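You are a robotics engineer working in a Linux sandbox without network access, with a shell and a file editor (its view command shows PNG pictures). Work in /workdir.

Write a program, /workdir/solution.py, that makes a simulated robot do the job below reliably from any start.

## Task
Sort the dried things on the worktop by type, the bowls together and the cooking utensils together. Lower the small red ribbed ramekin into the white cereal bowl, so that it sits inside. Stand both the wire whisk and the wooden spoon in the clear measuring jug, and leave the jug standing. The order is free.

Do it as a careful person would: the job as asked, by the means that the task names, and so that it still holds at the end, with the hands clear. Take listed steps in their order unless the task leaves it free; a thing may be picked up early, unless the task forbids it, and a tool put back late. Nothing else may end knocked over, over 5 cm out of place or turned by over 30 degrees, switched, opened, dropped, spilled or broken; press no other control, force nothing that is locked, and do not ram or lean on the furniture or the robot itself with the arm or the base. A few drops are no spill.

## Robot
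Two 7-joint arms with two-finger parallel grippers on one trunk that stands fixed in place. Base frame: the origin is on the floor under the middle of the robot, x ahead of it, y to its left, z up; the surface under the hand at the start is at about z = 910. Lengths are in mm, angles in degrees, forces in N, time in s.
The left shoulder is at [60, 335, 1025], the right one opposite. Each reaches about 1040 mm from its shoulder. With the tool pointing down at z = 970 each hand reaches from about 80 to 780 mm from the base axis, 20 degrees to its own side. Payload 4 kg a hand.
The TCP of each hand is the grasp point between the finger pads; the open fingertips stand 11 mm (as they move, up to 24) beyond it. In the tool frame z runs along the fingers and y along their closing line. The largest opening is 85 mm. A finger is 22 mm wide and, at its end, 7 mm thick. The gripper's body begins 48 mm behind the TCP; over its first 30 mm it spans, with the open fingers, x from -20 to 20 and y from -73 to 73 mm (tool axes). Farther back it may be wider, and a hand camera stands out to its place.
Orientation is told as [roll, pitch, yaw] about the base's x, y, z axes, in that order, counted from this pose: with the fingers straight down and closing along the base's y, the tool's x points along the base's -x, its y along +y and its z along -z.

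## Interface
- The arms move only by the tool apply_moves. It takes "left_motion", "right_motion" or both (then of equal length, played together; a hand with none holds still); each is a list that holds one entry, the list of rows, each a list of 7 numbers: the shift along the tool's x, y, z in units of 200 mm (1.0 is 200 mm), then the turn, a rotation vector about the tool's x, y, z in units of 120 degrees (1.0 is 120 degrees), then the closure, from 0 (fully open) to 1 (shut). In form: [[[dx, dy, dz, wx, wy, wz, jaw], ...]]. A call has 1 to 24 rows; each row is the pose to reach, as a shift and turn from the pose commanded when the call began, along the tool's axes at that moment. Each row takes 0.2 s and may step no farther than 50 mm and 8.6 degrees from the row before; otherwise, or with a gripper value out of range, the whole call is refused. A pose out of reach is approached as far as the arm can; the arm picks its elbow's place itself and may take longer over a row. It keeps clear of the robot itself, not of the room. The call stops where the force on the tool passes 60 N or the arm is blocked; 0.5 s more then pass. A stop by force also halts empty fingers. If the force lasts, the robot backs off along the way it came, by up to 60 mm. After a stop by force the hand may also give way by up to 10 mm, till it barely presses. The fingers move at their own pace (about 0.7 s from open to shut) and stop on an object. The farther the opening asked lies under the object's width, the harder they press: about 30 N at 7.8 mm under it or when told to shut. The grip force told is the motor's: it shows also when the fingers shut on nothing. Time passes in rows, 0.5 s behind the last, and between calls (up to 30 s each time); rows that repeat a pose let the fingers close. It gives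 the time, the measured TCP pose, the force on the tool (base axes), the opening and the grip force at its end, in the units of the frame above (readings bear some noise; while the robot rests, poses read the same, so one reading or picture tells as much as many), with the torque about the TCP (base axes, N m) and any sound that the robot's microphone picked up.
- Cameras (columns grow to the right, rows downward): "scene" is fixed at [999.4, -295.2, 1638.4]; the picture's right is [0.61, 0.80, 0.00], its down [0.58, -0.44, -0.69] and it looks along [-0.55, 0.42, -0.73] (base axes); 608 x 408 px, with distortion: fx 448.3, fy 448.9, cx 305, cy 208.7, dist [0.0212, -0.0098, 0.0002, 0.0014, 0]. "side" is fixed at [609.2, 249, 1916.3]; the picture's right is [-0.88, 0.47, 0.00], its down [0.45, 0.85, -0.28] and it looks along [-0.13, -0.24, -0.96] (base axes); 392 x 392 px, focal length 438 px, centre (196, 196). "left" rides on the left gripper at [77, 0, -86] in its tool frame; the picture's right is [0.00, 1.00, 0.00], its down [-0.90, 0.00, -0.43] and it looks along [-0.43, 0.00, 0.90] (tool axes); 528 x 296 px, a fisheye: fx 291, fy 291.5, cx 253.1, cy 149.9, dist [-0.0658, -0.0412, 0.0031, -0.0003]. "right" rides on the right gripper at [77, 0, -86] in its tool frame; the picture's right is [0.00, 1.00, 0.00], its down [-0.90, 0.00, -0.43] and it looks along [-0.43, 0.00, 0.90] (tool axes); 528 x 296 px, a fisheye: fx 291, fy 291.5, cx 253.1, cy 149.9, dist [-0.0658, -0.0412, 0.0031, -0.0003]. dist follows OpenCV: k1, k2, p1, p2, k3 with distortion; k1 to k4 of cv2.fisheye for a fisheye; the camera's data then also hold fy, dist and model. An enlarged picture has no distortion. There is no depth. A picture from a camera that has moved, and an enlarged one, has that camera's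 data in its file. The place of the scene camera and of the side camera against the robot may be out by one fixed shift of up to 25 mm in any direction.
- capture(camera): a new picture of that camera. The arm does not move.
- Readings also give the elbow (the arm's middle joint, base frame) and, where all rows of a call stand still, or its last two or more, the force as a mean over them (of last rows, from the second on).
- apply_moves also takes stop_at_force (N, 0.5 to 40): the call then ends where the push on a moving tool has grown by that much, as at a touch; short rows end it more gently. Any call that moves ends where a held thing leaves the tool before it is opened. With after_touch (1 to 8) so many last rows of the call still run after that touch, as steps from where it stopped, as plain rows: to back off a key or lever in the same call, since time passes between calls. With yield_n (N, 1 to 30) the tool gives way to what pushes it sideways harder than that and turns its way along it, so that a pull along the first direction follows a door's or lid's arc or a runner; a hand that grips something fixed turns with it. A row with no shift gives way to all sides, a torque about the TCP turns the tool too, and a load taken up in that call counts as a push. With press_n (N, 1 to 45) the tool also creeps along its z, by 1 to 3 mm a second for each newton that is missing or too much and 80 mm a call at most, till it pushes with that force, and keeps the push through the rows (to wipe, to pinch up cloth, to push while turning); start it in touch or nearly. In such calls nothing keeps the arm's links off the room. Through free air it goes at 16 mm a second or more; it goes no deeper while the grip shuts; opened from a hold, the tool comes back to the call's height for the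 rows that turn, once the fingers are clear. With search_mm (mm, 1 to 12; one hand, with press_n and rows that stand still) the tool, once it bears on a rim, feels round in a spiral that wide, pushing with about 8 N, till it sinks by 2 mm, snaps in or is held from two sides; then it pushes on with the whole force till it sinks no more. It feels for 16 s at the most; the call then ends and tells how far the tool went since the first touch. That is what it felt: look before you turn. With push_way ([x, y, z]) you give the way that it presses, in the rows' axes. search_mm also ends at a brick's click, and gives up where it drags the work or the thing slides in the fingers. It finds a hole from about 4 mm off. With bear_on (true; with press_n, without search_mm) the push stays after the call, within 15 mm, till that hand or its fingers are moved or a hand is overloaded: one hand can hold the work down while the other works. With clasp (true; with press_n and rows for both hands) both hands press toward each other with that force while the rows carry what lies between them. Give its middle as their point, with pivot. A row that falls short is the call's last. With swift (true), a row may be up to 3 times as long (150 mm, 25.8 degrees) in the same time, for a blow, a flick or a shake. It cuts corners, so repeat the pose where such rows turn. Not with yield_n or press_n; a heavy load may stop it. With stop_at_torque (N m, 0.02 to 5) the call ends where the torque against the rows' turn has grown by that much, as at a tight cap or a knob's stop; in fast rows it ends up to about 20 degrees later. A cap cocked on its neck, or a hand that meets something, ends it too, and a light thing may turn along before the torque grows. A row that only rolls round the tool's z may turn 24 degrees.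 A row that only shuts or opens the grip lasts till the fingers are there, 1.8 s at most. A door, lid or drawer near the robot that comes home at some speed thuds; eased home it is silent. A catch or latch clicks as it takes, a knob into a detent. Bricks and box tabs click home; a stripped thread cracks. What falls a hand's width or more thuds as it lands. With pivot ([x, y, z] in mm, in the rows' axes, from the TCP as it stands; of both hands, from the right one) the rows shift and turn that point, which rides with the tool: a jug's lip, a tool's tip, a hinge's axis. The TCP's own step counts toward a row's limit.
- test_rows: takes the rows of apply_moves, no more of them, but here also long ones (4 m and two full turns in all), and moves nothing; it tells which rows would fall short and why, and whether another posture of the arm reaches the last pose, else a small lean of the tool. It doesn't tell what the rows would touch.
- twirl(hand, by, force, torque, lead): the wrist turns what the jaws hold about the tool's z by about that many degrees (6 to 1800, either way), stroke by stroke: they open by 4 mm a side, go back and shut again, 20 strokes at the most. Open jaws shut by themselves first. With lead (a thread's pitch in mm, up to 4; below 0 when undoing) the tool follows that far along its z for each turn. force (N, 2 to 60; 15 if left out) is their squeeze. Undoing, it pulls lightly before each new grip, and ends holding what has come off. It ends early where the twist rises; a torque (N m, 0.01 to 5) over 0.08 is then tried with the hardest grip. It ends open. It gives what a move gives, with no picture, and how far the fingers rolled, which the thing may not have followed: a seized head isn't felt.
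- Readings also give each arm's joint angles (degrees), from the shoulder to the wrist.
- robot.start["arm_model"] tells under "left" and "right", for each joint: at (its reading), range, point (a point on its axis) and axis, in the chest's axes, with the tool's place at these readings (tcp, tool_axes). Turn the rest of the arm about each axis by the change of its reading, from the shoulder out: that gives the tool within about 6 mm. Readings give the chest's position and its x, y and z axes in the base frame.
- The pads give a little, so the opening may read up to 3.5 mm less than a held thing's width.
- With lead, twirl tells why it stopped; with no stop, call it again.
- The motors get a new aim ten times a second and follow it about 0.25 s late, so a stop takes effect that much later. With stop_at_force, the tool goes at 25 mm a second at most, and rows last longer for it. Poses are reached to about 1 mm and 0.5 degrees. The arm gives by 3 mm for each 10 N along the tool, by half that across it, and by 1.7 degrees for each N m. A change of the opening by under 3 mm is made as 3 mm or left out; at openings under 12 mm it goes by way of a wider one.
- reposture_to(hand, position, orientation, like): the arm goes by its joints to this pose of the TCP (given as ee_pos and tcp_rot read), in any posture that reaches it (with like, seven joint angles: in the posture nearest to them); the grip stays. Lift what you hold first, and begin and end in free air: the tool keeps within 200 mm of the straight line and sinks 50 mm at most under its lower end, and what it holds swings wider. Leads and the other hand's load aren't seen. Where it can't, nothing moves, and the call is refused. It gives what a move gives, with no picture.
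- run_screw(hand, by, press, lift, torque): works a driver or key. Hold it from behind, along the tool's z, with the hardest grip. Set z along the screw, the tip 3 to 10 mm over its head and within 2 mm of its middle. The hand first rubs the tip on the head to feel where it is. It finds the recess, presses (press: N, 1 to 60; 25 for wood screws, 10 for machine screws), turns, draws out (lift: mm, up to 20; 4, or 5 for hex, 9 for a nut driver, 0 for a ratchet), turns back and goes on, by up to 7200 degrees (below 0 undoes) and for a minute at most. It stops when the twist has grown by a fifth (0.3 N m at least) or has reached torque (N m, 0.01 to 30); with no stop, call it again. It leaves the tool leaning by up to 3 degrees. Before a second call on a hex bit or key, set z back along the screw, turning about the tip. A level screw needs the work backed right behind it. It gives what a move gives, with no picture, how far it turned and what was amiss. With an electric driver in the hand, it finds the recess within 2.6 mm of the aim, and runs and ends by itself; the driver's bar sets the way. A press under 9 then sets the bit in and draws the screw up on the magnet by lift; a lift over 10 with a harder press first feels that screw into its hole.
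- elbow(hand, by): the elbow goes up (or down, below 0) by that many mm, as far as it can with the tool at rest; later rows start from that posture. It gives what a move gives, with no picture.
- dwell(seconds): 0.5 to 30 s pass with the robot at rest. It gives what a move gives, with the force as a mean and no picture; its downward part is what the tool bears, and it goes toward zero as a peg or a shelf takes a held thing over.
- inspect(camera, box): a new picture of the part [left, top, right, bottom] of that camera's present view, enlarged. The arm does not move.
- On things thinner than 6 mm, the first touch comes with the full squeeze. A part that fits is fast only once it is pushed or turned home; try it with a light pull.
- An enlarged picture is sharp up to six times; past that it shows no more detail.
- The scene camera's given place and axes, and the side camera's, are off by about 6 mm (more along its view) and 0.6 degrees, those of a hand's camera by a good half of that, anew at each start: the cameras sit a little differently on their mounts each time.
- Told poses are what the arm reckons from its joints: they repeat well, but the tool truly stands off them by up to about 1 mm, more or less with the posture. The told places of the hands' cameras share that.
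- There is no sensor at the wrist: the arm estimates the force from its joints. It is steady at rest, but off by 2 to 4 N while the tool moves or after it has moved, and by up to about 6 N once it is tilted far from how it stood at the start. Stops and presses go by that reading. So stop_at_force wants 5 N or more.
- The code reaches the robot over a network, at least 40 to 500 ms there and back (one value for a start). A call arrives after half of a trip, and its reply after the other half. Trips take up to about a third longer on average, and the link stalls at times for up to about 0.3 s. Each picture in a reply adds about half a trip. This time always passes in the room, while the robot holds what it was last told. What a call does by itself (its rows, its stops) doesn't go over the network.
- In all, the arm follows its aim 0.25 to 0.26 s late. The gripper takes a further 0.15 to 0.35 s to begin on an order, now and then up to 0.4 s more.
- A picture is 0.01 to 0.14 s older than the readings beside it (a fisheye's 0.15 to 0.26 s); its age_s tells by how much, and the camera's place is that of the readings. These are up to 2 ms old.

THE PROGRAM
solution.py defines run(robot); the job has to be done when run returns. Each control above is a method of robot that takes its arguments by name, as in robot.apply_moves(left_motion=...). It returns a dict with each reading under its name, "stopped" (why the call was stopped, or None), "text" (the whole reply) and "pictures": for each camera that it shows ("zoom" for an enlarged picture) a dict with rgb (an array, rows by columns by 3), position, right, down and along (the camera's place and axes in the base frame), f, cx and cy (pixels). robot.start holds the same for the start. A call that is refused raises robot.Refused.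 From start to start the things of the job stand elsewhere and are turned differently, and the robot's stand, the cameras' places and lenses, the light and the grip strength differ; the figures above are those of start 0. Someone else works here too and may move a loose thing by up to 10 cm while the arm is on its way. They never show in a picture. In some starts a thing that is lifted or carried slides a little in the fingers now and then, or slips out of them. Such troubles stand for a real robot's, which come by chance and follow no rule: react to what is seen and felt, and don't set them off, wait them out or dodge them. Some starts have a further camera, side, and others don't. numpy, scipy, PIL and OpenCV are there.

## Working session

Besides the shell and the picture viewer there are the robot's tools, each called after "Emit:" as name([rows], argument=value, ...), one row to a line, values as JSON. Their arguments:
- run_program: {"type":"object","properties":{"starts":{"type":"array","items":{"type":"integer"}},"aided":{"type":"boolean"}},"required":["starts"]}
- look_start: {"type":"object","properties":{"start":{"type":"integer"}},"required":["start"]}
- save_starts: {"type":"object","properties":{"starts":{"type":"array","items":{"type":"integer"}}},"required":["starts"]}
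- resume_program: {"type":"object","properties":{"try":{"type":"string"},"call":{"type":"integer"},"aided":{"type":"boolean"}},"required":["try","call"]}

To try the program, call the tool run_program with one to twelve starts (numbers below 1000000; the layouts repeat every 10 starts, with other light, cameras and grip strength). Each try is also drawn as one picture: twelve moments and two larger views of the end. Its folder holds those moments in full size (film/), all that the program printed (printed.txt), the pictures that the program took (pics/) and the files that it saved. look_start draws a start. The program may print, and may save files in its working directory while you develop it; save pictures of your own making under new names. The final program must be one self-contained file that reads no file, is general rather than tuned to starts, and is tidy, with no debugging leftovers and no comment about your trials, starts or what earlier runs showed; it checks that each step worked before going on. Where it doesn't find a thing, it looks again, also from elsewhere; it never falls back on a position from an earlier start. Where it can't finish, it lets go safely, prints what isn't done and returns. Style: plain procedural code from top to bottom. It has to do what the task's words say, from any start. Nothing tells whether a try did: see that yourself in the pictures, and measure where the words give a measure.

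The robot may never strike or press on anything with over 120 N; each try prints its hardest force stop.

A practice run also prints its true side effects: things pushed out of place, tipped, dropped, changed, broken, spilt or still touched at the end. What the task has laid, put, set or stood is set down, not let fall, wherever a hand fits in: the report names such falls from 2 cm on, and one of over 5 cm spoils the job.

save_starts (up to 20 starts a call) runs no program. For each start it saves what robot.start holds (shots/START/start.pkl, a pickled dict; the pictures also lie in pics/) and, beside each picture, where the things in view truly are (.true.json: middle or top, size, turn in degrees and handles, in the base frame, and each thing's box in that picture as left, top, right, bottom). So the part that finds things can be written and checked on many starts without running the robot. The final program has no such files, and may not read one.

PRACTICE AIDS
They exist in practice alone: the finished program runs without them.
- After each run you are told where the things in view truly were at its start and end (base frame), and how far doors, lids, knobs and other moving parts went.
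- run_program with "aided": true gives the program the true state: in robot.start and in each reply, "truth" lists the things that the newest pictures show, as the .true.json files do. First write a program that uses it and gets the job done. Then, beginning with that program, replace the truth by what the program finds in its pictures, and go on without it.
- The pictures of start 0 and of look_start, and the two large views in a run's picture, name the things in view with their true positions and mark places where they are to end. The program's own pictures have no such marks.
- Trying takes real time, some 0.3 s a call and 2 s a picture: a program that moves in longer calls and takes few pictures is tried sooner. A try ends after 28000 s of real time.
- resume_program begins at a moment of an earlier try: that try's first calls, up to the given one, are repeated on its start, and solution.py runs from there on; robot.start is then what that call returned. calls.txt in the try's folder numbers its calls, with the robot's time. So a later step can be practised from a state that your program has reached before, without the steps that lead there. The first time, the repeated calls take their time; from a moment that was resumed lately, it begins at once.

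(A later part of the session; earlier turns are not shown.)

```bash
cd /workdir && cat src/c_truth.py src/d_job.py src/z_debug.py
```

```text
TRUE_NAME = {"ramekin": "ramekin", "bowl": "cereal bowl", "jug": "measuring jug top", "spoon": "wooden spoon", "whisk": "whisk"}
def true_place(name, T=None):
    t = (T or TRUTH)[TRUE_NAME[name]]
    if name == "jug":
        return np.array([*t["top"][:2], TOP]), UP
    c = np.array(t["centre"])
    if name in UTENSILS:
        h = np.array(t["handles"][0])
        d = unit(h - c)
        if name == "whisk":
            if t["tilt"] < 2: d = unit(-level(t["yaw"]) - 0.073 * UP)
            else: d = unit(h - (c - 0.0 * d))
            return h - d * 224, d
        if abs(c[2] - h[2]) < 4: d = -level(t["yaw"])
        return h - d * 209, d
    return c - UP * PROFILE[name][-1, 0] / 2, UP
def picture(robot, hand, held=None):
    r = robot.inspect(camera=hand, box=[105, 0, 401, 296])
    keep(robot, r, hand, held)
def search(name, views, near=None):
    return true_place(name)
def held_place(robot, eye, name, held):
    hand = next(iter(holding))
    picture(robot, eye, (name, held))
    if name == "ramekin":
        return held
    return in_tool(hand, true_place(name))
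def nested(robot, hand):
    picture(robot, hand)
    places["ramekin"] = true_place("ramekin")
    return apart(places["ramekin"][0], places["bowl"][0]) < 20
def standing(robot, name):
    for h in SIDE: picture(robot, h)
    places[name] = true_place(name)
    return places[name][1][2] > 0.7


# Looking

def survey(robot, names):
    """Looks over the worktop with both hands, from further places if need be, until these things are found."""
    views = []
    for eye_x, eye_y, aim_x, aim_y in ((380, 130, 400, 70), (600, 140, 740, 70), (450, 300, 520, 330), (560, 260, 860, 200)):
        for hand, side in SIDE.items():
            swing_to(robot, hand, aimed(np.array([eye_x, eye_y * side, 1395.0]), np.array([aim_x, aim_y * side, TOP])))
        views += [picture(robot, hand) for hand in SIDE]
        if len(views) >= 4:
            for name in names:
                places.pop(name, None)
            for name in names:
                place = search(name, views)
                if place:
                    places[name] = place
            if all(name in places for name in names):
                return
    raise RuntimeError("cannot find the " + " or the ".join(name for name in names if name not in places))


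def look_again(robot, hand, name, held=None):
    """Updates a standing or lying thing from the hand's camera. Tells how far it has moved, once it rests."""
    before = places[name]
    for _ in range(5):
        last = places[name]
        place = search(name, [picture(robot, hand, held)], near=last)
        if place:
            places[name] = place
            if shift(name, place, last) < 8:
                return shift(name, place, before)
        readings.update(robot.dwell(seconds=1.0))
    raise RuntimeError(f"lost sight of the {name}")


def shift(name, a, b):
    s = GRIP_AT.get(name, 0.0)
    return np.hypot(apart(a[0] + s * a[1], b[0] + s * b[1]), angle_between(a[1], b[1]))


# Taking hold

def wall_grip(foot, direction, tilt, side):
    """The pose that pinches the wall of a ramekin at foot, leaning so that it points along the direction."""
    axes = turn(level(direction + 90), -tilt) @ frame(-UP, level(direction))
    tips = foot + level(direction + 90 * side) * 42 + UP * (28 + 5 * np.sin(np.radians(tilt)))
    return tips - FINGERTIP * axes[:, 2], axes


def handle_grip(name, pitch, roll):
    """The pose that pinches a lying utensil's handle, with the camera towards the handle's end."""
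    foot, axis = places[name]
    back = level(heading(axis))
    axes = turn(back, roll) @ turn(np.cross(UP, back), pitch) @ frame(-UP, back)
    middle = foot + GRIP_AT[name] * axis
    lowest = max(middle[2] - 14, TOP + 1.5) + 11 * abs(axes[2, 0]) + 14 * abs(axes[2, 1])
    return middle + axes[:, 2] * ((lowest - middle[2]) / axes[2, 2] - FINGERTIP), axes


def ramekin_plans():
    """Ways to take the ramekin and set it in the bowl, the plainest first: (hand, grip, (direction, tilt, side))."""
    for hand in sorted(SIDE, key=lambda h: apart(places["bowl"][0], SHOULDER[h])):
        for tilt in (10, 20, 30, 40, 50):
            for side in (SIDE[hand], -SIDE[hand]):
                for swivel in (0, 45, -45, 90, -90):
                    how = outward(hand, places["bowl"][0]), tilt, side
                    grip = wall_grip(places["ramekin"][0], outward(hand, places["ramekin"][0]) + swivel, tilt, side)
                    seat = wall_grip(places["bowl"][0] + UP * BOWL_SEAT, *how)
                    if all(posture(hand, p) for p in (grip, raised(grip, 120), seat, raised(seat, 100))):
                        gap = min(clearance([grip], 40, ["ramekin"]), clearance([seat], 16, ["ramekin", "bowl"]))
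                        yield gap, hand, grip, how


def utensil_plans(name):
    """Ways to take a lying utensil, the plainest first."""
    hands = sorted(SIDE, key=lambda h: apart(places["jug"][0], SHOULDER[h]))
    for pitch, roll in ((0, 0), (15, 0), (0, 12), (0, -12), (-15, 0), (28, 0), (0, 24), (0, -24), (-28, 0)):
        for hand in hands:
            grip = handle_grip(name, pitch, roll)
            if posture(hand, grip) and posture(hand, raised(grip, 120)):
                yield clearance([grip], 45, [name]), hand, grip, None


def plan(name, hands=tuple(SIDE)):
    """The first way with room to spare, or else the one with most room."""
    best = None
    for way in ramekin_plans() if name == "ramekin" else utensil_plans(name):
        if way[1] in hands:
            if way[0] > 10:
                return way[1:]
            if best is None or way[0] > best[0]:
                best = way
    if best is None or best[0] < -12:
        raise RuntimeError(f"no way to take the {name}")
    return best[1:]


def in_tool(hand, place):
    point, axes = tool(hand)
    return axes.T @ (place[0] - point), axes.T @ place[1]


def in_room(hand, held):
    point, axes = tool(hand)
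    return point + axes @ held[0], axes @ held[1]


def pick_up(robot, name):
    """Comes down on the thing in stages, looking at each, and shuts the hand on it."""
    hand, grip, how = plan(name)
    park(robot, OTHER[hand])
    jaws[hand] = 0.0
    move(robot, hand, [raised(grip, 120)], step=45.0, degrees=8.0) if not posture(hand, raised(grip, 200)) else (swing_to(robot, hand, raised(grip, 200)), move(robot, hand, [raised(grip, 120)]))
    for _ in range(5):
        far = look_again(robot, hand, name) > 25
        hand, grip, how = plan(name, [hand])
        if not far:
            jaws[hand] = 1 - (40 if name == "ramekin" else 45) / 85
            move(robot, hand, [raised(grip, 100), raised(grip, 45)])
            if look_again(robot, hand, name) < 8:
                hand, grip, how = plan(name, [hand])
                move(robot, hand, [raised(grip, 45), raised(grip, 30)])
                if feel(robot, hand, grip, 8.0) < 4 and look_again(robot, hand, name) < 8:
                    break
        move(robot, hand, [raised(tool(hand), max(grip[0][2] + 120 - tool(hand)[0][2], 0))])
        hand, grip, how = plan(name, [hand])
        jaws[hand] = 0.0
        move(robot, hand, [raised(grip, 120)])
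    else:
        raise RuntimeError(f"could not get the fingers round the {name}")
    opening = set_opening(robot, hand, 0.0)
    holding[hand] = name, grip
    if not GRIP_WIDTH[name][0] < opening < GRIP_WIDTH[name][1]:
        raise RuntimeError(f"the fingers shut to {opening} mm on the {name}")
    return hand, how, in_tool(hand, places.pop(name))


# The two kinds of job

def nest_ramekin(robot):
    hand, (_, tilt, side), held = pick_up(robot, "ramekin")
    lifted = raised(tool(hand), 85)
    move(robot, hand, [raised(tool(hand), 15), lifted], step=20.0)
    for _ in range(4):
        bowl = places["bowl"][0]
        seat = wall_grip(bowl + UP * BOWL_SEAT, outward(hand, bowl), tilt, side)
        move(robot, hand, [raised(seat, 75)], step=25.0, degrees=5.0)
        held = held_place(robot, hand, "ramekin", held)
        if look_again(robot, hand, "bowl", ("ramekin", held)) > 12:
            continue
        bowl = places["bowl"][0]
        seat = holding_pose(held, bowl + UP * BOWL_SEAT, UP, outward(hand, bowl))
        move(robot, hand, [raised(seat, 70), raised(seat, 35)], step=20.0)
        if look_again(robot, hand, "bowl", ("ramekin", held)) < 8 and feel(robot, hand, raised(seat, -12)) < 22:
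            break
        move(robot, hand, [raised(seat, 75)], step=20.0)
    else:
        raise RuntimeError("the ramekin would not go down into the bowl")
    set_opening(robot, hand, 17.0)
    del holding[hand]
    move(robot, hand, [raised(seat, 35), raised(seat, 95)], step=20.0)
    set_opening(robot, hand, 85.0)
    if not nested(robot, hand):
        raise RuntimeError("the ramekin does not sit in the bowl")


def holding_pose(held, foot, axis, direction):
    """The tool pose that brings the held thing to (foot, axis), with the fingers closing across the direction."""
    axes = frame(axis, level(direction + 90)) @ frame(held[1], [0, -1, 0]).T
    return foot - axes @ held[0], axes


def watch_pose(hand, jug):
    """Where the free hand watches from: beside the jug, looking across the other hand's approach."""
    direction = outward(OTHER[hand], jug)
    middle = jug - level(direction) * 40
    for round_by in (110, 120, 130, 100, 140):
        eye = middle + level(direction + SIDE[hand] * round_by) * 400 + UP * 440
        pose = aimed(eye, middle + UP * 255)
        if posture(hand, pose):
            return pose
    raise RuntimeError("no place to watch the jug from")


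def stand_utensil(robot, name):
    hand, _, held = pick_up(robot, name)
    watcher = OTHER[hand]
    grip = tool(hand)
    move(robot, hand, [raised(grip, 15), raised(grip, 120)], step=20.0)
    jug = places["jug"][0]
    direction = outward(hand, jug)
    middle = SHOULDER[hand] + level(direction + 6 * -SIDE[hand]) * min(540, apart(jug, SHOULDER[hand]) - 250)
    middle[2] = TOP + 200
    before = holding_pose(held, jug + UP * 175 - level(direction) * 120, UP, direction)
    move(robot, hand, [(middle, unrolled(hand, middle, -UP)), before], step=30.0, degrees=6.0)
    swing_to(robot, watcher, watch_pose(watcher, jug))
    ahead, aside, lean_ahead, lean_aside, ball = (22, 0, 0.18, 0, 10) if name == "spoon" else (-7, 13, -0.03, -0.5, 28)
    for _ in range(4):
        held = held_place(robot, watcher, name, held)
        look_again(robot, watcher, "jug")
        jug = places["jug"][0]
        direction = outward(hand, jug)
        forward, sideways = level(direction), level(direction + 90 * SIDE[hand])
        over = jug + forward * (ahead if name == "whisk" else 15)
        move(robot, hand, [holding_pose(held, over + UP * 170, UP, direction)], step=25.0, degrees=5.0)
        seen = held_place(robot, watcher, name, held)
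        if look_again(robot, watcher, "jug") > 8 or np.linalg.norm(seen[0] - held[0]) > 12:
            held = seen
            continue
        floor = jug + UP * JUG_FLOOR + forward * ahead
        lean = unit(UP + forward * lean_ahead * 0.5)
        down = holding_pose(held, floor, lean, direction)
        move(robot, hand, [holding_pose(held, over + UP * 130, UP, direction), raised(down, 40)], step=20.0)
        if feel(robot, hand, raised(down, -15)) < 27:
            break
        move(robot, hand, [raised(down, 40), holding_pose(held, over + UP * 170, UP, direction)], step=20.0)
    else:
        raise RuntimeError(f"the {name} would not go down into the jug")
    centre = in_room(hand, held)[0] + lean * ball + UP * 3 + sideways * aside
    lean = unit(UP + forward * lean_ahead + sideways * lean_aside)
    move(robot, hand, [raised(tool(hand), 3), holding_pose(held, centre - lean * ball, lean, direction)], degrees=3.0)
    log_true(robot, name, "before release")
    set_opening(robot, hand, 48.0)
    del holding[hand]
    point, axes = tool(hand)
    point = point - axes[:, 2] * 60
    move(robot, hand, [(point, axes), (point - forward * 50 + UP * 110, axes)], step=20.0)
    jaws[hand] = 0.0
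    views = [picture(robot, watcher)]
    park(robot, hand)
    set_opening(robot, hand, 85.0)
    if not standing(robot, name):
        raise RuntimeError(f"the {name} does not stand in the jug")


def let_go(robot, hand):
    """Sets down what the hand still holds, where it was taken, and lifts the hand clear."""
    if hand in holding:
        name, grip = holding.pop(hand)
        if readings[hand + "_opening"] > 2.5 and tool(hand)[0][2] > grip[0][2] + 5:
            move(robot, hand, [raised(grip, 120), raised(grip, 40)])
            feel(robot, hand, grip, 8.0)
        set_opening(robot, hand, 40.0)
    move(robot, hand, [raised(tool(hand), max(TOP + 200 - tool(hand)[0][2], 0))])
    set_opening(robot, hand, 85.0)


def run(robot):
    readings.update(robot.start)
    survey(robot, list(PROFILE))
    for name in ("ramekin", *UTENSILS):
        for attempt in range(4):
            try:
                if name not in places:
                    survey(robot, [name])
                if name == "ramekin":
                    nest_ramekin(robot)
                else:
                    stand_utensil(robot, name)
                break
            except (RuntimeError, robot.Refused) as trouble:
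                print(f"{name}: {trouble}")
                places.pop(name, None)
                for hand in SIDE:
                    let_go(robot, hand)
    for hand in SIDE:
        park(robot, hand)


# ---- development only
import pickle, sys, time, traceback
TRUTH = {}
PICS = []
LOG = []
def log(*a):
    LOG.append(f"{readings.get('time', 0):6.1f} " + " ".join(str(np.round(x, 1).tolist()) if isinstance(x, (np.ndarray, float)) else str(x) for x in a))
def stack():
    return ">".join(f.name for f in traceback.extract_stack() if f.name in ("survey", "pick_up", "nest_ramekin", "stand_utensil", "look_again", "held_place", "nested", "standing", "let_go", "check"))
def keep(robot, r, hand, held):
    now = {t["name"] + ("" if "centre" in t else " top"): t for t in r.get("truth", [])}
    TRUTH.update(now)
    p = dict(list(r["pictures"].values())[0])
    p["jpg"] = cv2.imencode(".png", p.pop("rgb"))[1]
    f = sys._getframe(2)
    name = None
    while f and name is None:
        name = f.f_locals.get("name"); f = f.f_back
    PICS.append(dict(p, hand=hand, held=held, tag=stack(), name=name, truth=dict(TRUTH), now=list(now), places=dict(places), holding=dict(holding),
                     readings={k: v for k, v in readings.items() if k not in ("pictures", "truth", "text", "arm_model")}))
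    log("PIC", len(PICS) - 1, hand, stack(), name, {k[:8]: (t.get("centre", t.get("top")), t.get("tilt")) for k, t in now.items() if name and name in k})
def log_true(robot, name, text):
    r = robot.capture(camera="scene")
    log("TRUE", text, [(t["name"], t.get("centre", t.get("top")), t.get("tilt"), t.get("handles")) for t in r.get("truth", []) if name in t["name"]])
_run = run
class Spy:
    def __init__(self, robot):
        self.robot = robot; self.Refused = robot.Refused; self.start = robot.start
    def __getattr__(self, k):
        fn = getattr(self.robot, k)
        def call(**kw):
            try:
                r = fn(**kw)
            except self.Refused as e:
                log("REFUSED", k, stack(), e); raise
            if k in ("apply_moves", "reposture_to"):
                h = kw.get("hand") or ("left" if "left_motion" in kw else "right")
                extra = [l for l in r["text"].split("\n") if not l.startswith(("time", "left_", "right_", "chest", "left joints", "right joints", "truth", "stopped"))]
                log(k[:5], h, f"t={r['time']}", np.array(r[h + "_ee_pos"]), np.round(r[h + "_joint angles"]).astype(int).tolist(), "op", r[h + "_opening"], r[h + "_grip_force"], (r["stopped"] or "")[:75], str(extra)[:150] if extra else "")
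            return r
        return call
def run(robot):
    t0 = time.time(); c0 = time.process_time()
    for t in robot.start.get("truth", []):
        TRUTH[t["name"] + ("" if "centre" in t else " top")] = t
    try:
        _run(Spy(robot))
    finally:
        log("real", time.time() - t0, "cpu", time.process_time() - c0)
        open("log.txt", "w").write("\n".join(LOG) + "\n")
        pickle.dump(PICS, open("pics.pkl", "wb"))
```

```bash
cd /workdir && ls runs runs/005_start4 && cat runs/005_start4/log.txt | cut -c1-230
```

```text
runs:
002_start0
003_start0
004_start1
004_start10
004_start11
004_start12
004_start2
004_start3
004_start4
004_start5
004_start6
004_start7
004_start8
004_start9
005_start10
005_start4

runs/005_start4:
calls.txt
film
film.png
log.txt
pics
pics.pkl
printed.txt
solution.py
   0.0 repos left t=9.1 [354.3, 127.3, 1283.0] [35, -12, -2, 81, 4, 81, -18] op 85.1 0.1  
   9.1 repos right t=17.9 [354.2, -127.3, 1282.7] [36, -13, -2, 82, 4, 81, -19] op 85.1 0.0  
  17.9 PIC 0 left survey None {}
  17.9 PIC 1 right survey None {}
  17.9 repos left t=20.4 [600.8, 132.0, 1279.9] [21, 8, 0, 70, 3, 59, -10] op 85.1 0.1  
  20.4 repos right t=22.4 [600.3, -131.7, 1280.0] [22, 8, 1, 71, 2, 59, -9] op 85.1 0.0  
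  22.4 PIC 2 left survey None {}
  22.4 PIC 3 right survey None {}
  22.4 repos right t=25.0 [339.9, -389.9, 1270.3] [-11, -20, 1, 86, 0, 87, 1] op 85.1 0.0  
  25.0 repos left t=27.2 [506.2, 238.4, 1162.6] [12, 12, 2, 72, -2, 86, 8] op 85.1 0.1  
  27.2 apply left t=28.5 [506.4, 238.8, 1082.4] [12, 13, 2, 86, -2, 72, 8] op 85.1 0.1  
  28.5 PIC 4 left nest_ramekin>pick_up>look_again ramekin {'ramekin': ([498.0, 197.0, 933.0], 0)}
  28.5 apply left t=29.9 [507.5, 238.2, 1007.0] [12, 16, 2, 97, -2, 58, 8] op 40.5 0.2  
  29.9 PIC 5 left nest_ramekin>pick_up>look_again ramekin {'ramekin': ([498.0, 197.0, 933.0], 0)}
  29.9 apply left t=31.2 [506.5, 238.5, 992.8] [11, 16, 1, 99, -2, 55, 8] op 40.5 0.1  
  31.2 apply left t=33.0 [506.5, 237.6, 962.4] [12, 18, 1, 102, -2, 50, 8] op 40.5 0.2  
  33.0 PIC 6 left nest_ramekin>pick_up>look_again ramekin {'ramekin': ([498.0, 197.0, 933.0], 0)}
  33.0 apply left t=34.9 [506.5, 237.4, 962.9] [11, 18, 1, 102, -2, 50, 9] op 7.2 20.6  
  34.9 apply left t=36.5 [505.9, 237.7, 1047.7] [12, 14, 1, 92, -1, 65, 7] op 6.8 21.1  
  36.5 apply left t=39.0 [696.4, 152.2, 1052.4] [16, 44, 1, 40, -2, 86, 5] op 6.8 20.5  
  39.0 PIC 7 left nest_ramekin>held_place ramekin {'ramekin': ([686.0, 114.0, 1020.0], 3)}
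  39.0 PIC 8 left nest_ramekin>look_again bowl {'cereal b': ([686.0, 112.0, 944.0], 0)}
  39.0 apply left t=40.6 [696.1, 151.9, 1013.3] [15, 44, 1, 48, -2, 78, 5] op 6.8 21.2  
  40.6 PIC 9 left nest_ramekin>look_again bowl {'cereal b': ([686.0, 112.0, 944.0], 0)}
  40.6 apply left t=43.3 [696.7, 151.1, 980.8] [15, 44, 1, 53, -2, 72, 5] op 6.8 20.7 stopped in row 5 (left hand): the force on the tool changed by as much as w 
  43.3 apply left t=44.3 [696.3, 152.5, 980.8] [15, 45, 1, 52, -2, 73, 5] op 17.3 0.1  
  44.3 apply left t=46.1 [695.4, 151.9, 1072.0] [15, 45, 1, 35, -2, 90, 5] op 17.3 0.0  
  46.1 apply left t=47.8 [695.4, 151.8, 1072.3] [15, 45, 1, 35, -2, 90, 5] op 85.1 0.1  
  47.8 PIC 10 left nest_ramekin>nested ramekin {'ramekin': ([688.0, 113.0, 949.0], 4)}
  47.8 repos left t=51.7 [340.0, 390.4, 1269.7] [-9, -20, 2, 86, 1, 87, 0] op 85.1 0.1  
  51.7 repos right t=58.5 [392.3, 65.9, 1134.8] [48, 30, -4, 51, 2, 100, 120] op 85.1 0.0  
  58.5 apply right t=59.7 [392.1, 65.1, 1056.1] [48, 29, -2, 66, 1, 85, 121] op 85.1 0.0  
  59.7 PIC 11 right stand_utensil>pick_up>look_again spoon {'wooden s': ([418.0, 61.0, 918.0], 0)}
  59.7 apply right t=61.2 [393.3, 66.0, 980.7] [48, 31, -3, 76, 2, 72, 120] op 45.2 0.1  
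  61.2 PIC 12 right stand_utensil>pick_up>look_again spoon {'wooden s': ([418.0, 61.0, 918.0], 0)}
  61.2 apply right t=62.4 [392.7, 65.6, 965.5] [48, 32, -3, 78, 2, 70, 120] op 45.2 0.2  
  62.4 apply right t=64.3 [392.3, 66.0, 934.9] [48, 34, -4, 81, 2, 66, 119] op 45.2 0.1  
  64.3 PIC 13 right stand_utensil>pick_up>look_again spoon {'wooden s': ([418.0, 61.0, 918.0], 0)}
  64.3 apply right t=66.4 [392.7, 65.7, 935.5] [47, 34, -4, 81, 2, 66, 119] op 12.0 20.5  
  66.4 apply right t=68.4 [391.7, 65.9, 1055.2] [48, 29, -3, 66, 1, 85, 120] op 12.0 21.0  
  68.4 apply right t=73.3 [521.6, -99.0, 1102.0] [40, 30, 27, 59, -13, 94, 29] op 11.6 21.3  
  73.3 apply right t=78.3 [669.9, -150.9, 1260.2] [22, 10, 7, 116, 3, -36, -3] op 11.6 21.4  
  78.3 repos left t=86.0 [572.5, 124.7, 1275.1] [-53, 11, -55, 116, 68, -49, -59] op 85.1 0.1  
  86.0 PIC 14 left stand_utensil>held_place spoon {'wooden s': ([687.0, -145.0, 1235.0], 91)}
  86.0 PIC 15 left stand_utensil>look_again jug {'measurin': ([789.0, -110.0, 982.0], 0)}
  86.0 apply right t=88.3 [801.7, -110.9, 1255.9] [20, 26, 6, 92, 4, -29, -6] op 11.6 21.4  
  88.3 PIC 16 left stand_utensil>held_place spoon {'wooden s': ([819.0, -105.0, 1230.0], 91)}
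  88.3 PIC 17 left stand_utensil>look_again jug {'measurin': ([789.0, -110.0, 982.0], 0)}
  88.3 apply right t=90.9 [822.0, -105.2, 1130.6] [19, 37, 5, 95, 4, -38, -6] op 11.6 21.0  
  90.9 apply right t=93.6 [822.2, -104.6, 1093.0] [19, 40, 5, 97, 3, -42, -5] op 11.6 20.8 stopped in row 6 (right hand): the force on the tool changed by as much as  
  93.6 apply right t=94.8 [835.7, -101.6, 1095.8] [19, 39, 5, 92, 4, -31, -6] op 11.6 20.9  
  94.8 TRUE before release [('wooden spoon', [848.0, -97.0, 1065.0], 82, [[858.0, -95.0, 1124.0]])]
  94.8 apply right t=96.5 [835.7, -101.8, 1096.1] [19, 39, 5, 92, 4, -31, -6] op 48.5 0.0  
  96.5 apply right t=99.3 [731.1, -133.2, 1215.6] [18, 17, 3, 104, 5, -21, -6] op 48.5 0.1  
  99.3 PIC 18 left stand_utensil spoon {'wooden s': ([866.0, -113.0, 1058.0], 77)}
  99.3 repos right t=105.7 [339.9, -389.7, 1269.6] [-10, -20, 2, 86, 0, 87, 1] op 48.5 0.1  
 105.7 apply right t=107.2 [340.0, -389.8, 1269.7] [-10, -20, 2, 86, 0, 87, 1] op 85.1 0.0  
 107.2 PIC 19 left stand_utensil>standing spoon {'wooden s': ([866.0, -113.0, 1058.0], 77)}
 107.2 PIC 20 right stand_utensil>standing spoon {'wooden s': ([866.0, -113.0, 1058.0], 77)}
 107.2 repos left t=115.5 [339.9, 390.4, 1269.7] [-10, -20, 2, 86, 0, 87, 0] op 85.1 0.0  
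 115.5 repos right t=123.4 [333.9, -134.9, 1135.3] [26, 3, -10, 87, 0, 90, 142] op 85.1 0.1  
 123.4 apply right t=124.6 [333.6, -135.0, 1056.4] [26, 5, -10, 100, 1, 76, 141] op 85.1 0.0  
 124.6 PIC 21 right stand_utensil>pick_up>look_again whisk {'whisk': ([390.0, -135.0, 937.0], 0)}
 124.6 apply right t=126.1 [334.3, -134.6, 979.9] [26, 9, -11, 110, 2, 61, 141] op 45.2 0.0  
 126.1 PIC 22 right stand_utensil>pick_up>look_again whisk {'whisk': ([390.0, -135.0, 937.0], 0)}
 126.1 apply right t=127.3 [334.4, -135.2, 966.6] [26, 10, -11, 112, 3, 59, 140] op 45.2 0.1  
 127.3 apply right t=129.2 [334.0, -135.0, 935.2] [26, 12, -11, 116, 3, 52, 139] op 45.2 0.0  
 129.2 PIC 23 right stand_utensil>pick_up>look_again whisk {'whisk': ([390.0, -135.0, 937.0], 0)}
 129.2 apply right t=131.4 [334.0, -135.1, 935.7] [26, 12, -11, 115, 3, 52, 139] op 19.9 20.5  
 131.4 apply right t=133.4 [333.4, -135.1, 1055.4] [24, 5, -12, 100, 1, 75, 141] op 19.9 20.6  
 133.4 apply right t=138.4 [507.1, -131.2, 1099.5] [30, 25, 10, 65, -4, 91, 31] op 19.9 20.6  
 138.4 apply right t=143.5 [679.3, -147.1, 1284.9] [41, 11, 29, 114, 6, -38, -10] op 19.9 20.8  
 143.5 repos left t=151.1 [572.2, 124.0, 1274.9] [-53, 11, -56, 116, 68, -49, -58] op 85.1 0.1  
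 151.1 PIC 24 left stand_utensil>held_place whisk {'whisk': ([694.0, -141.0, 1230.0], 103)}
 151.1 PIC 25 left stand_utensil>look_again jug {'measurin': ([790.0, -109.0, 982.0], 0)}
 151.1 apply right t=153.6 [786.7, -116.6, 1278.9] [34, 24, 26, 93, 15, -27, -23] op 19.9 20.7  
 153.6 PIC 26 left stand_utensil>held_place whisk {'whisk': ([798.0, -112.0, 1223.0], 99)}
 153.6 PIC 27 left stand_utensil>look_again jug {'measurin': ([790.0, -109.0, 982.0], 0)}
 153.6 apply right t=156.1 [783.9, -116.8, 1153.3] [34, 35, 28, 104, 7, -49, -20] op 19.9 21.0  
 156.1 apply right t=159.0 [783.8, -118.5, 1112.3] [33, 40, 26, 106, 5, -56, -19] op 19.9 20.9 stopped in row 6 (right hand): the force on the tool changed by as much as  
 159.0 apply right t=161.7 [766.1, -58.1, 1097.8] [47, 44, 36, 106, -5, -54, 6] op 19.9 20.8  
 161.7 TRUE before release [('whisk', [785.0, -77.0, 1048.0], 102, [[774.0, -43.0, 1120.0]])]
 161.7 apply right t=163.5 [765.7, -57.7, 1097.6] [47, 44, 36, 106, -5, -55, 6] op 48.1 0.0  
 163.5 apply right t=166.3 [660.8, -89.7, 1205.9] [58, 20, 41, 121, -4, -47, 16] op 48.1 0.0  
 166.3 PIC 28 left stand_utensil whisk {'whisk': ([785.0, -82.0, 1038.0], 95)}
 166.3 repos right t=174.0 [339.7, -389.9, 1269.9] [-10, -20, 2, 86, 0, 87, 1] op 48.1 0.0  
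 174.0 apply right t=175.5 [339.9, -389.9, 1269.8] [-10, -20, 2, 86, 0, 87, 1] op 85.1 0.0  
 175.5 PIC 29 left stand_utensil>standing whisk {'whisk': ([785.0, -82.0, 1038.0], 95)}
 175.5 PIC 30 right stand_utensil>standing whisk {'whisk': ([785.0, -82.0, 1038.0], 95)}
 175.5 repos left t=184.4 [339.9, 390.2, 1269.9] [-11, -20, 1, 86, 0, 87, 2] op 85.1 0.1  
 184.4 real 387.9 cpu 1.7
```

View /workdir/runs/005_start4/film.png

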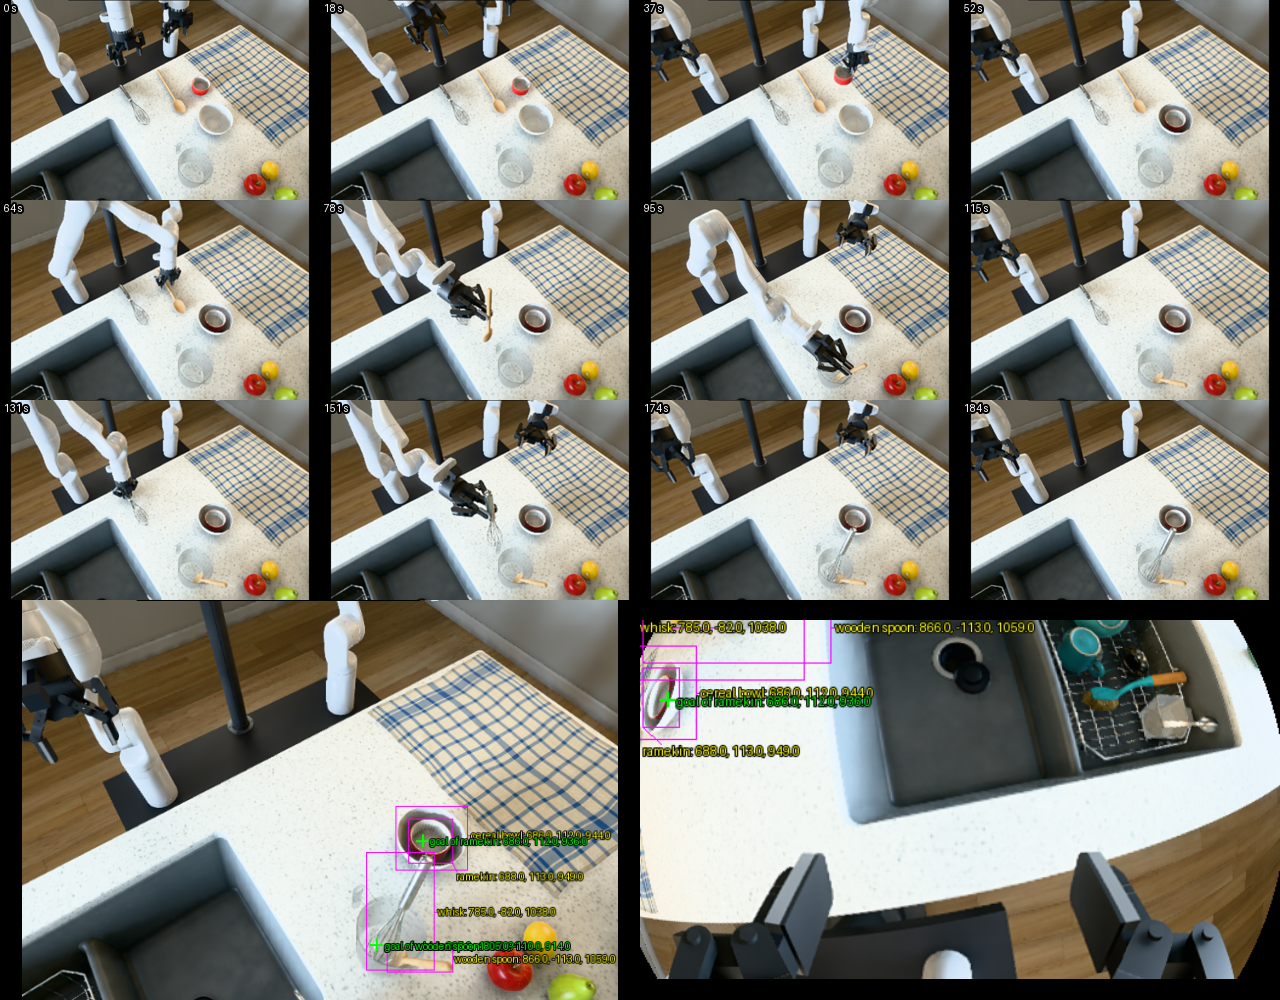

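```bash
cd /workdir && cat mont.py && cat > showp.py <<'EOF'
import pickle, sys, cv2, numpy as np
from mont import mont
def load(d):
    P = pickle.load(open(d + "/pics.pkl", "rb"))
    for p in P:
        p["rgb"] = cv2.imdecode(p["jpg"], 1)
    return P
if __name__ == "__main__":
    d = sys.argv[1]; size = int(sys.argv[2]); cols = int(sys.argv[3])
    P = load(d)
    idx = [int(a) for a in sys.argv[4:]] or range(len(P))
    ims = []
    for i in idx:
        im = cv2.resize(P[i]["rgb"], (size, size), interpolation=cv2.INTER_AREA)
        im = np.ascontiguousarray(im[..., ::-1])
        cv2.putText(im, f"{i} {P[i]['name']}", (3, 14), 0, 0.5, (0, 0, 255), 1)
        ims.append(im)
    while len(ims) % cols: ims.append(np.zeros_like(ims[0]))
    cv2.imwrite("tmp/m.png", np.vstack([np.hstack(ims[i:i + cols]) for i in range(0, len(ims), cols)]))
EOF
python3 showp.py runs/005_start4 230 7
```

```text
import sys,cv2,numpy as np,os
def mont(ims,cols,out,labels=None):
    h=max(i.shape[0] for i in ims);w=max(i.shape[1] for i in ims)
    rows=-(-len(ims)//cols)
    M=np.zeros((rows*h,cols*w,3),np.uint8)
    for k,i in enumerate(ims):
        if i.ndim==2: i=np.dstack([i]*3)
        i=np.ascontiguousarray(np.clip(i,0,255).astype(np.uint8))
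        if labels: cv2.putText(i,str(labels[k]),(3,16),0,0.55,(255,0,255),2)
        M[k//cols*h:k//cols*h+i.shape[0],k%cols*w:k%cols*w+i.shape[1]]=i
    cv2.imwrite(out,M)
if __name__=='__main__':
    fs=sys.argv[3:]
    mont([cv2.imread(f) for f in fs],int(sys.argv[2]),sys.argv[1],[os.path.basename(f)[:-4] for f in fs])
```

View /workdir/tmp/m.png

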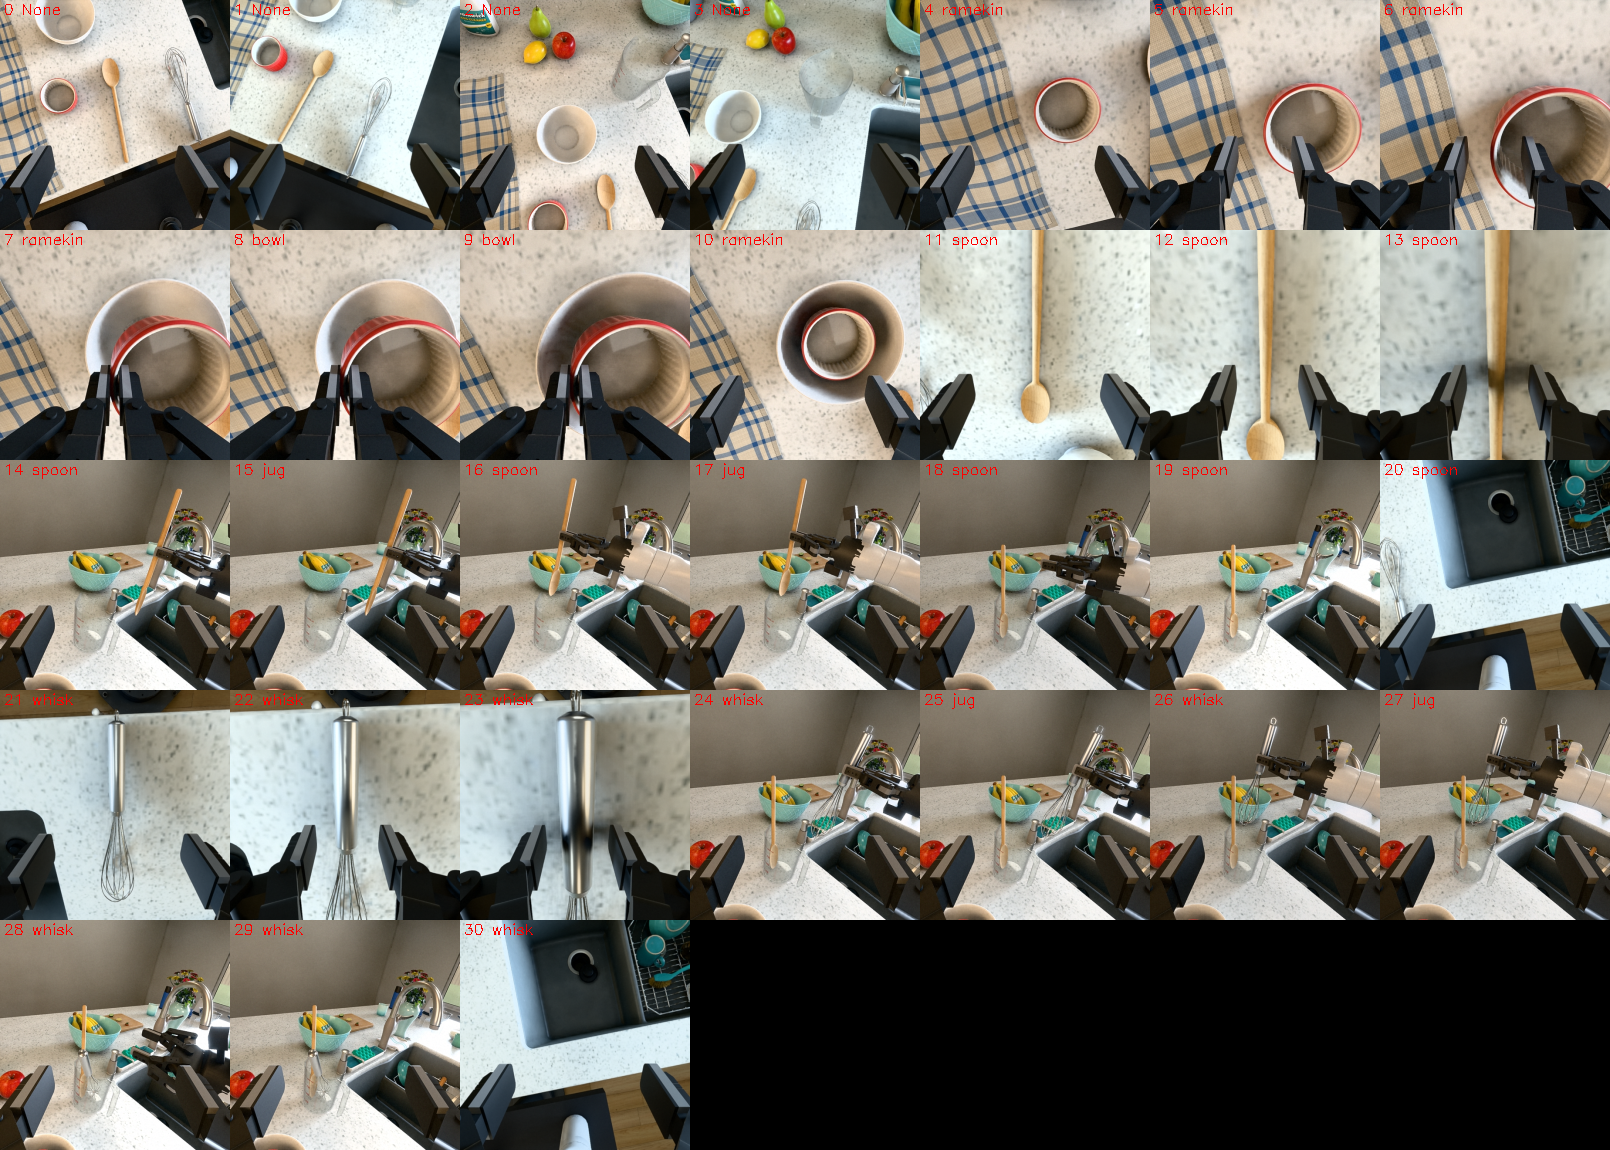

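```bash
cd /workdir && python3 showp.py runs/005_start4 528 3 2 3 16 26 29 24
```

```text
(no output)
```

View /workdir/tmp/m.png

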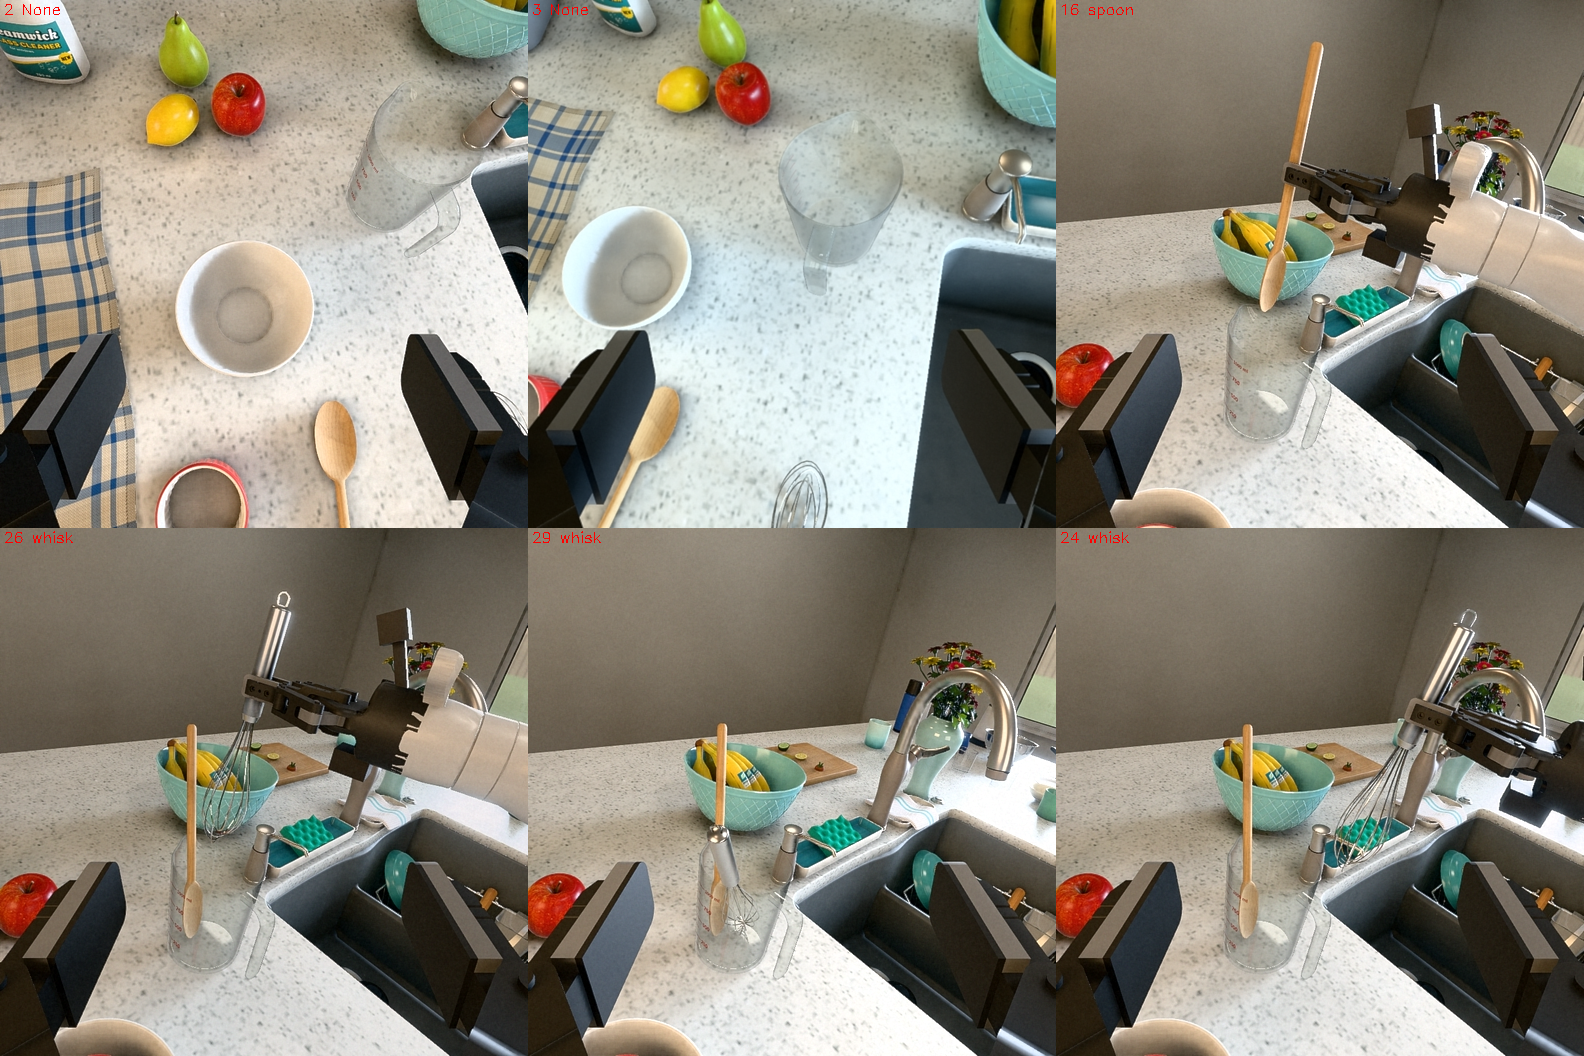

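```bash
cd /workdir && cp -r src src_v2 && python3 - <<'EOF'
import pickle
s=pickle.load(open('shots/3/start.pkl','rb'))
for k,p in s['pictures'].items():
    print(k,{a:(b if a!='rgb' else b.shape) for a,b in p.items()})
from showp import load
P=load('runs/005_start4')
p=P[16]; print({a:b for a,b in p.items() if a in('position','right','down','along','f','cx','cy','fy','age_s')})
print(P[16]['truth'].keys()); print(P[16]['truth']['wooden spoon']); print(P[26]['truth']['whisk']); print(P[29]['truth']['whisk']);print(P[3]['truth']['measuring jug'],P[3]['truth']['measuring jug top'])
EOF
grep -n "" runs/004_start6/printed.txt | tail -12 | cut -c1-250
```

```text
scene {'position': array([ 573.9, -443.4, 1785.4]), 'right': array([0.9877, 0.1564, 0.    ]), 'down': array([ 0.1301, -0.8213, -0.5555]), 'along': array([-0.0869,  0.5487, -0.8315]), 'f': 509.8, 'cx': 305.0, 'cy': 208.7, 'fy': 510.5, 'dist': array([ 0.0212, -0.0098,  0.0002,  0.0014,  0.    ]), 'model': 'radial', 'age_s': 0.072, 'rgb': (408, 608, 3)}
right {'position': array([ 283.3, -109.7, 1254.1]), 'right': array([1.0e-04, 1.0e+00, 1.2e-03]), 'down': array([ 9.026e-01, -6.000e-04,  4.305e-01]), 'along': array([ 0.4305,  0.0011, -0.9026]), 'f': 291.0, 'cx': 253.1, 'cy': 149.9, 'fy': 291.5, 'dist': array([-0.0658, -0.0412,  0.0031, -0.0003]), 'model': 'fisheye', 'age_s': 0.223, 'rgb': (296, 528, 3)}
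left {'position': array([ 249.4,  186.4, 1321.2]), 'right': array([-3.e-04,  1.e+00,  2.e-03]), 'down': array([ 9.009e-01, -6.000e-04,  4.339e-01]), 'along': array([ 0.4339,  0.0018, -0.9009]), 'f': 291.0, 'cx': 253.1, 'cy': 149.9, 'fy': 291.5, 'dist': array([-0.0658, -0.0412,  0.0031, -0.0003]), 'model': 'fisheye', 'age_s': 0.181, 'rgb': (296, 528, 3)}
side {'position': array([ 742. ,  151.7, 1924.2]), 'right': array([-0.5018,  0.865 ,  0.    ]), 'down': array([ 0.8319,  0.4826, -0.274 ]), 'along': array([-0.237 , -0.1375, -0.9617]), 'f': 353.7, 'cx': 196.0, 'cy': 196.0, 'age_s': 0.091, 'rgb': (392, 392, 3)}
{'position': array([ 526.3,  198.2, 1351.2]), 'right': array([-0.7191, -0.6618,  0.2121]), 'down': array([-0.4332,  0.1881, -0.8815]), 'along': array([ 0.5434, -0.7258, -0.4219]), 'f': 392.9, 'cx': 264.0, 'cy': 268.4, 'age_s': 0.199}
dict_keys(['ramekin', 'cereal bowl', 'whisk', 'measuring jug top', 'wooden spoon', 'measuring jug', 'soap pump', 'checked tea towel', 'top left unit drawer', 'lemon', 'apple', 'pear', 'spray bottle', 'crockery cupboard door'])
{'name': 'wooden spoon', 'centre': [819.0, -105.0, 1230.0], 'size': [299.0, 48.0, 16.0], 'yaw': 14.0, 'tilt': 91, 'foot_top_z': [1080.0, 1379.0], 'handles': [[819.0, -105.0, 1289.0]]}
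{'name': 'whisk', 'centre': [798.0, -112.0, 1223.0], 'size': [289.0, 56.0, 53.0], 'yaw': 18.0, 'tilt': 99, 'foot_top_z': [1076.0, 1371.0], 'handles': [[798.0, -112.0, 1304.0]]}
{'name': 'whisk', 'centre': [785.0, -82.0, 1038.0], 'size': [289.0, 56.0, 53.0], 'yaw': -58.0, 'tilt': 95, 'foot_top_z': [898.0, 1178.0], 'handles': [[774.0, -40.0, 1106.0]]}
{'name': 'measuring jug', 'centre': [789.0, -110.0, 982.0], 'size': [173.0, 120.0, 145.0], 'yaw': 178.0, 'tilt': 0, 'foot_top_z': [910.0, 1055.0], 'handles': [[709.0, -106.0, 990.0]]} {'name': 'measuring jug', 'top': [804.0, -110.0, 914.0], 'size': [72.0, 72.0], 'yaw': 178.0}
91:touch at 26.752948406126052
92:right stopped stopped in row 17 (right hand): the arm was blocked (hand on something outside); the commanded pose is now the measured one [814.5 -57.6 931.7] [-1.7, -1.9, 3.6] t 126.2
93:   TRUE whisk [474.0, -222.0, 937.0] 0.0 0 [910.0, 963.0] [[394.0, -224.0, 924.0]]
94:right opening 50.0 force 0.1 [1.1, 1.3, 6.9]
95:   TRUE whisk [474.0, -222.0, 937.0] 0.0 0 [910.0, 963.0] [[394.0, -224.0, 924.0]]
96:right at [ 664.6 -109.8  990.3] err [-1.1 -0.5 -6.2] 0.6 [-14.8, 46.8, -65.9, 113.6, -55.2, -56.4, 27.8] elbow [349.9, -415.9, 1316.9] op 49.6 F [-0.1, -2.7, 1.2] t 131.8 []
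97:   TRUE whisk [474.0, -222.0, 937.0] 0.0 0 [910.0, 963.0] [[394.0, -224.0, 924.0]]
98:   TRUE measuring jug top [896.0, -20.0, 914.0] 83.0 None None None
99:right at [ 482.5 -180.7 1225.1] err [-0.  -0.5  0.1] 0.3 [-6.7, 31.8, -67.6, 44.6, -146.6, -117.4, 159.9] elbow [273.9, -364.0, 1385.9] op 49.6 F [0.2, -0.2, -1.5] t 136.2 []
100:   TRUE wooden spoon [946.0, -13.0, 1061.0] -171.0 80 [912.0, 1210.0] [[957.0, -11.0, 1119.0]]
101:   TRUE whisk [474.0, -222.0, 937.0] 0.0 0 [910.0, 963.0] [[394.0, -224.0, 924.0]]
102:   TRUE ramekin [638.0, 92.0, 949.0] 153.0 1 [925.0, 973.0] None
```

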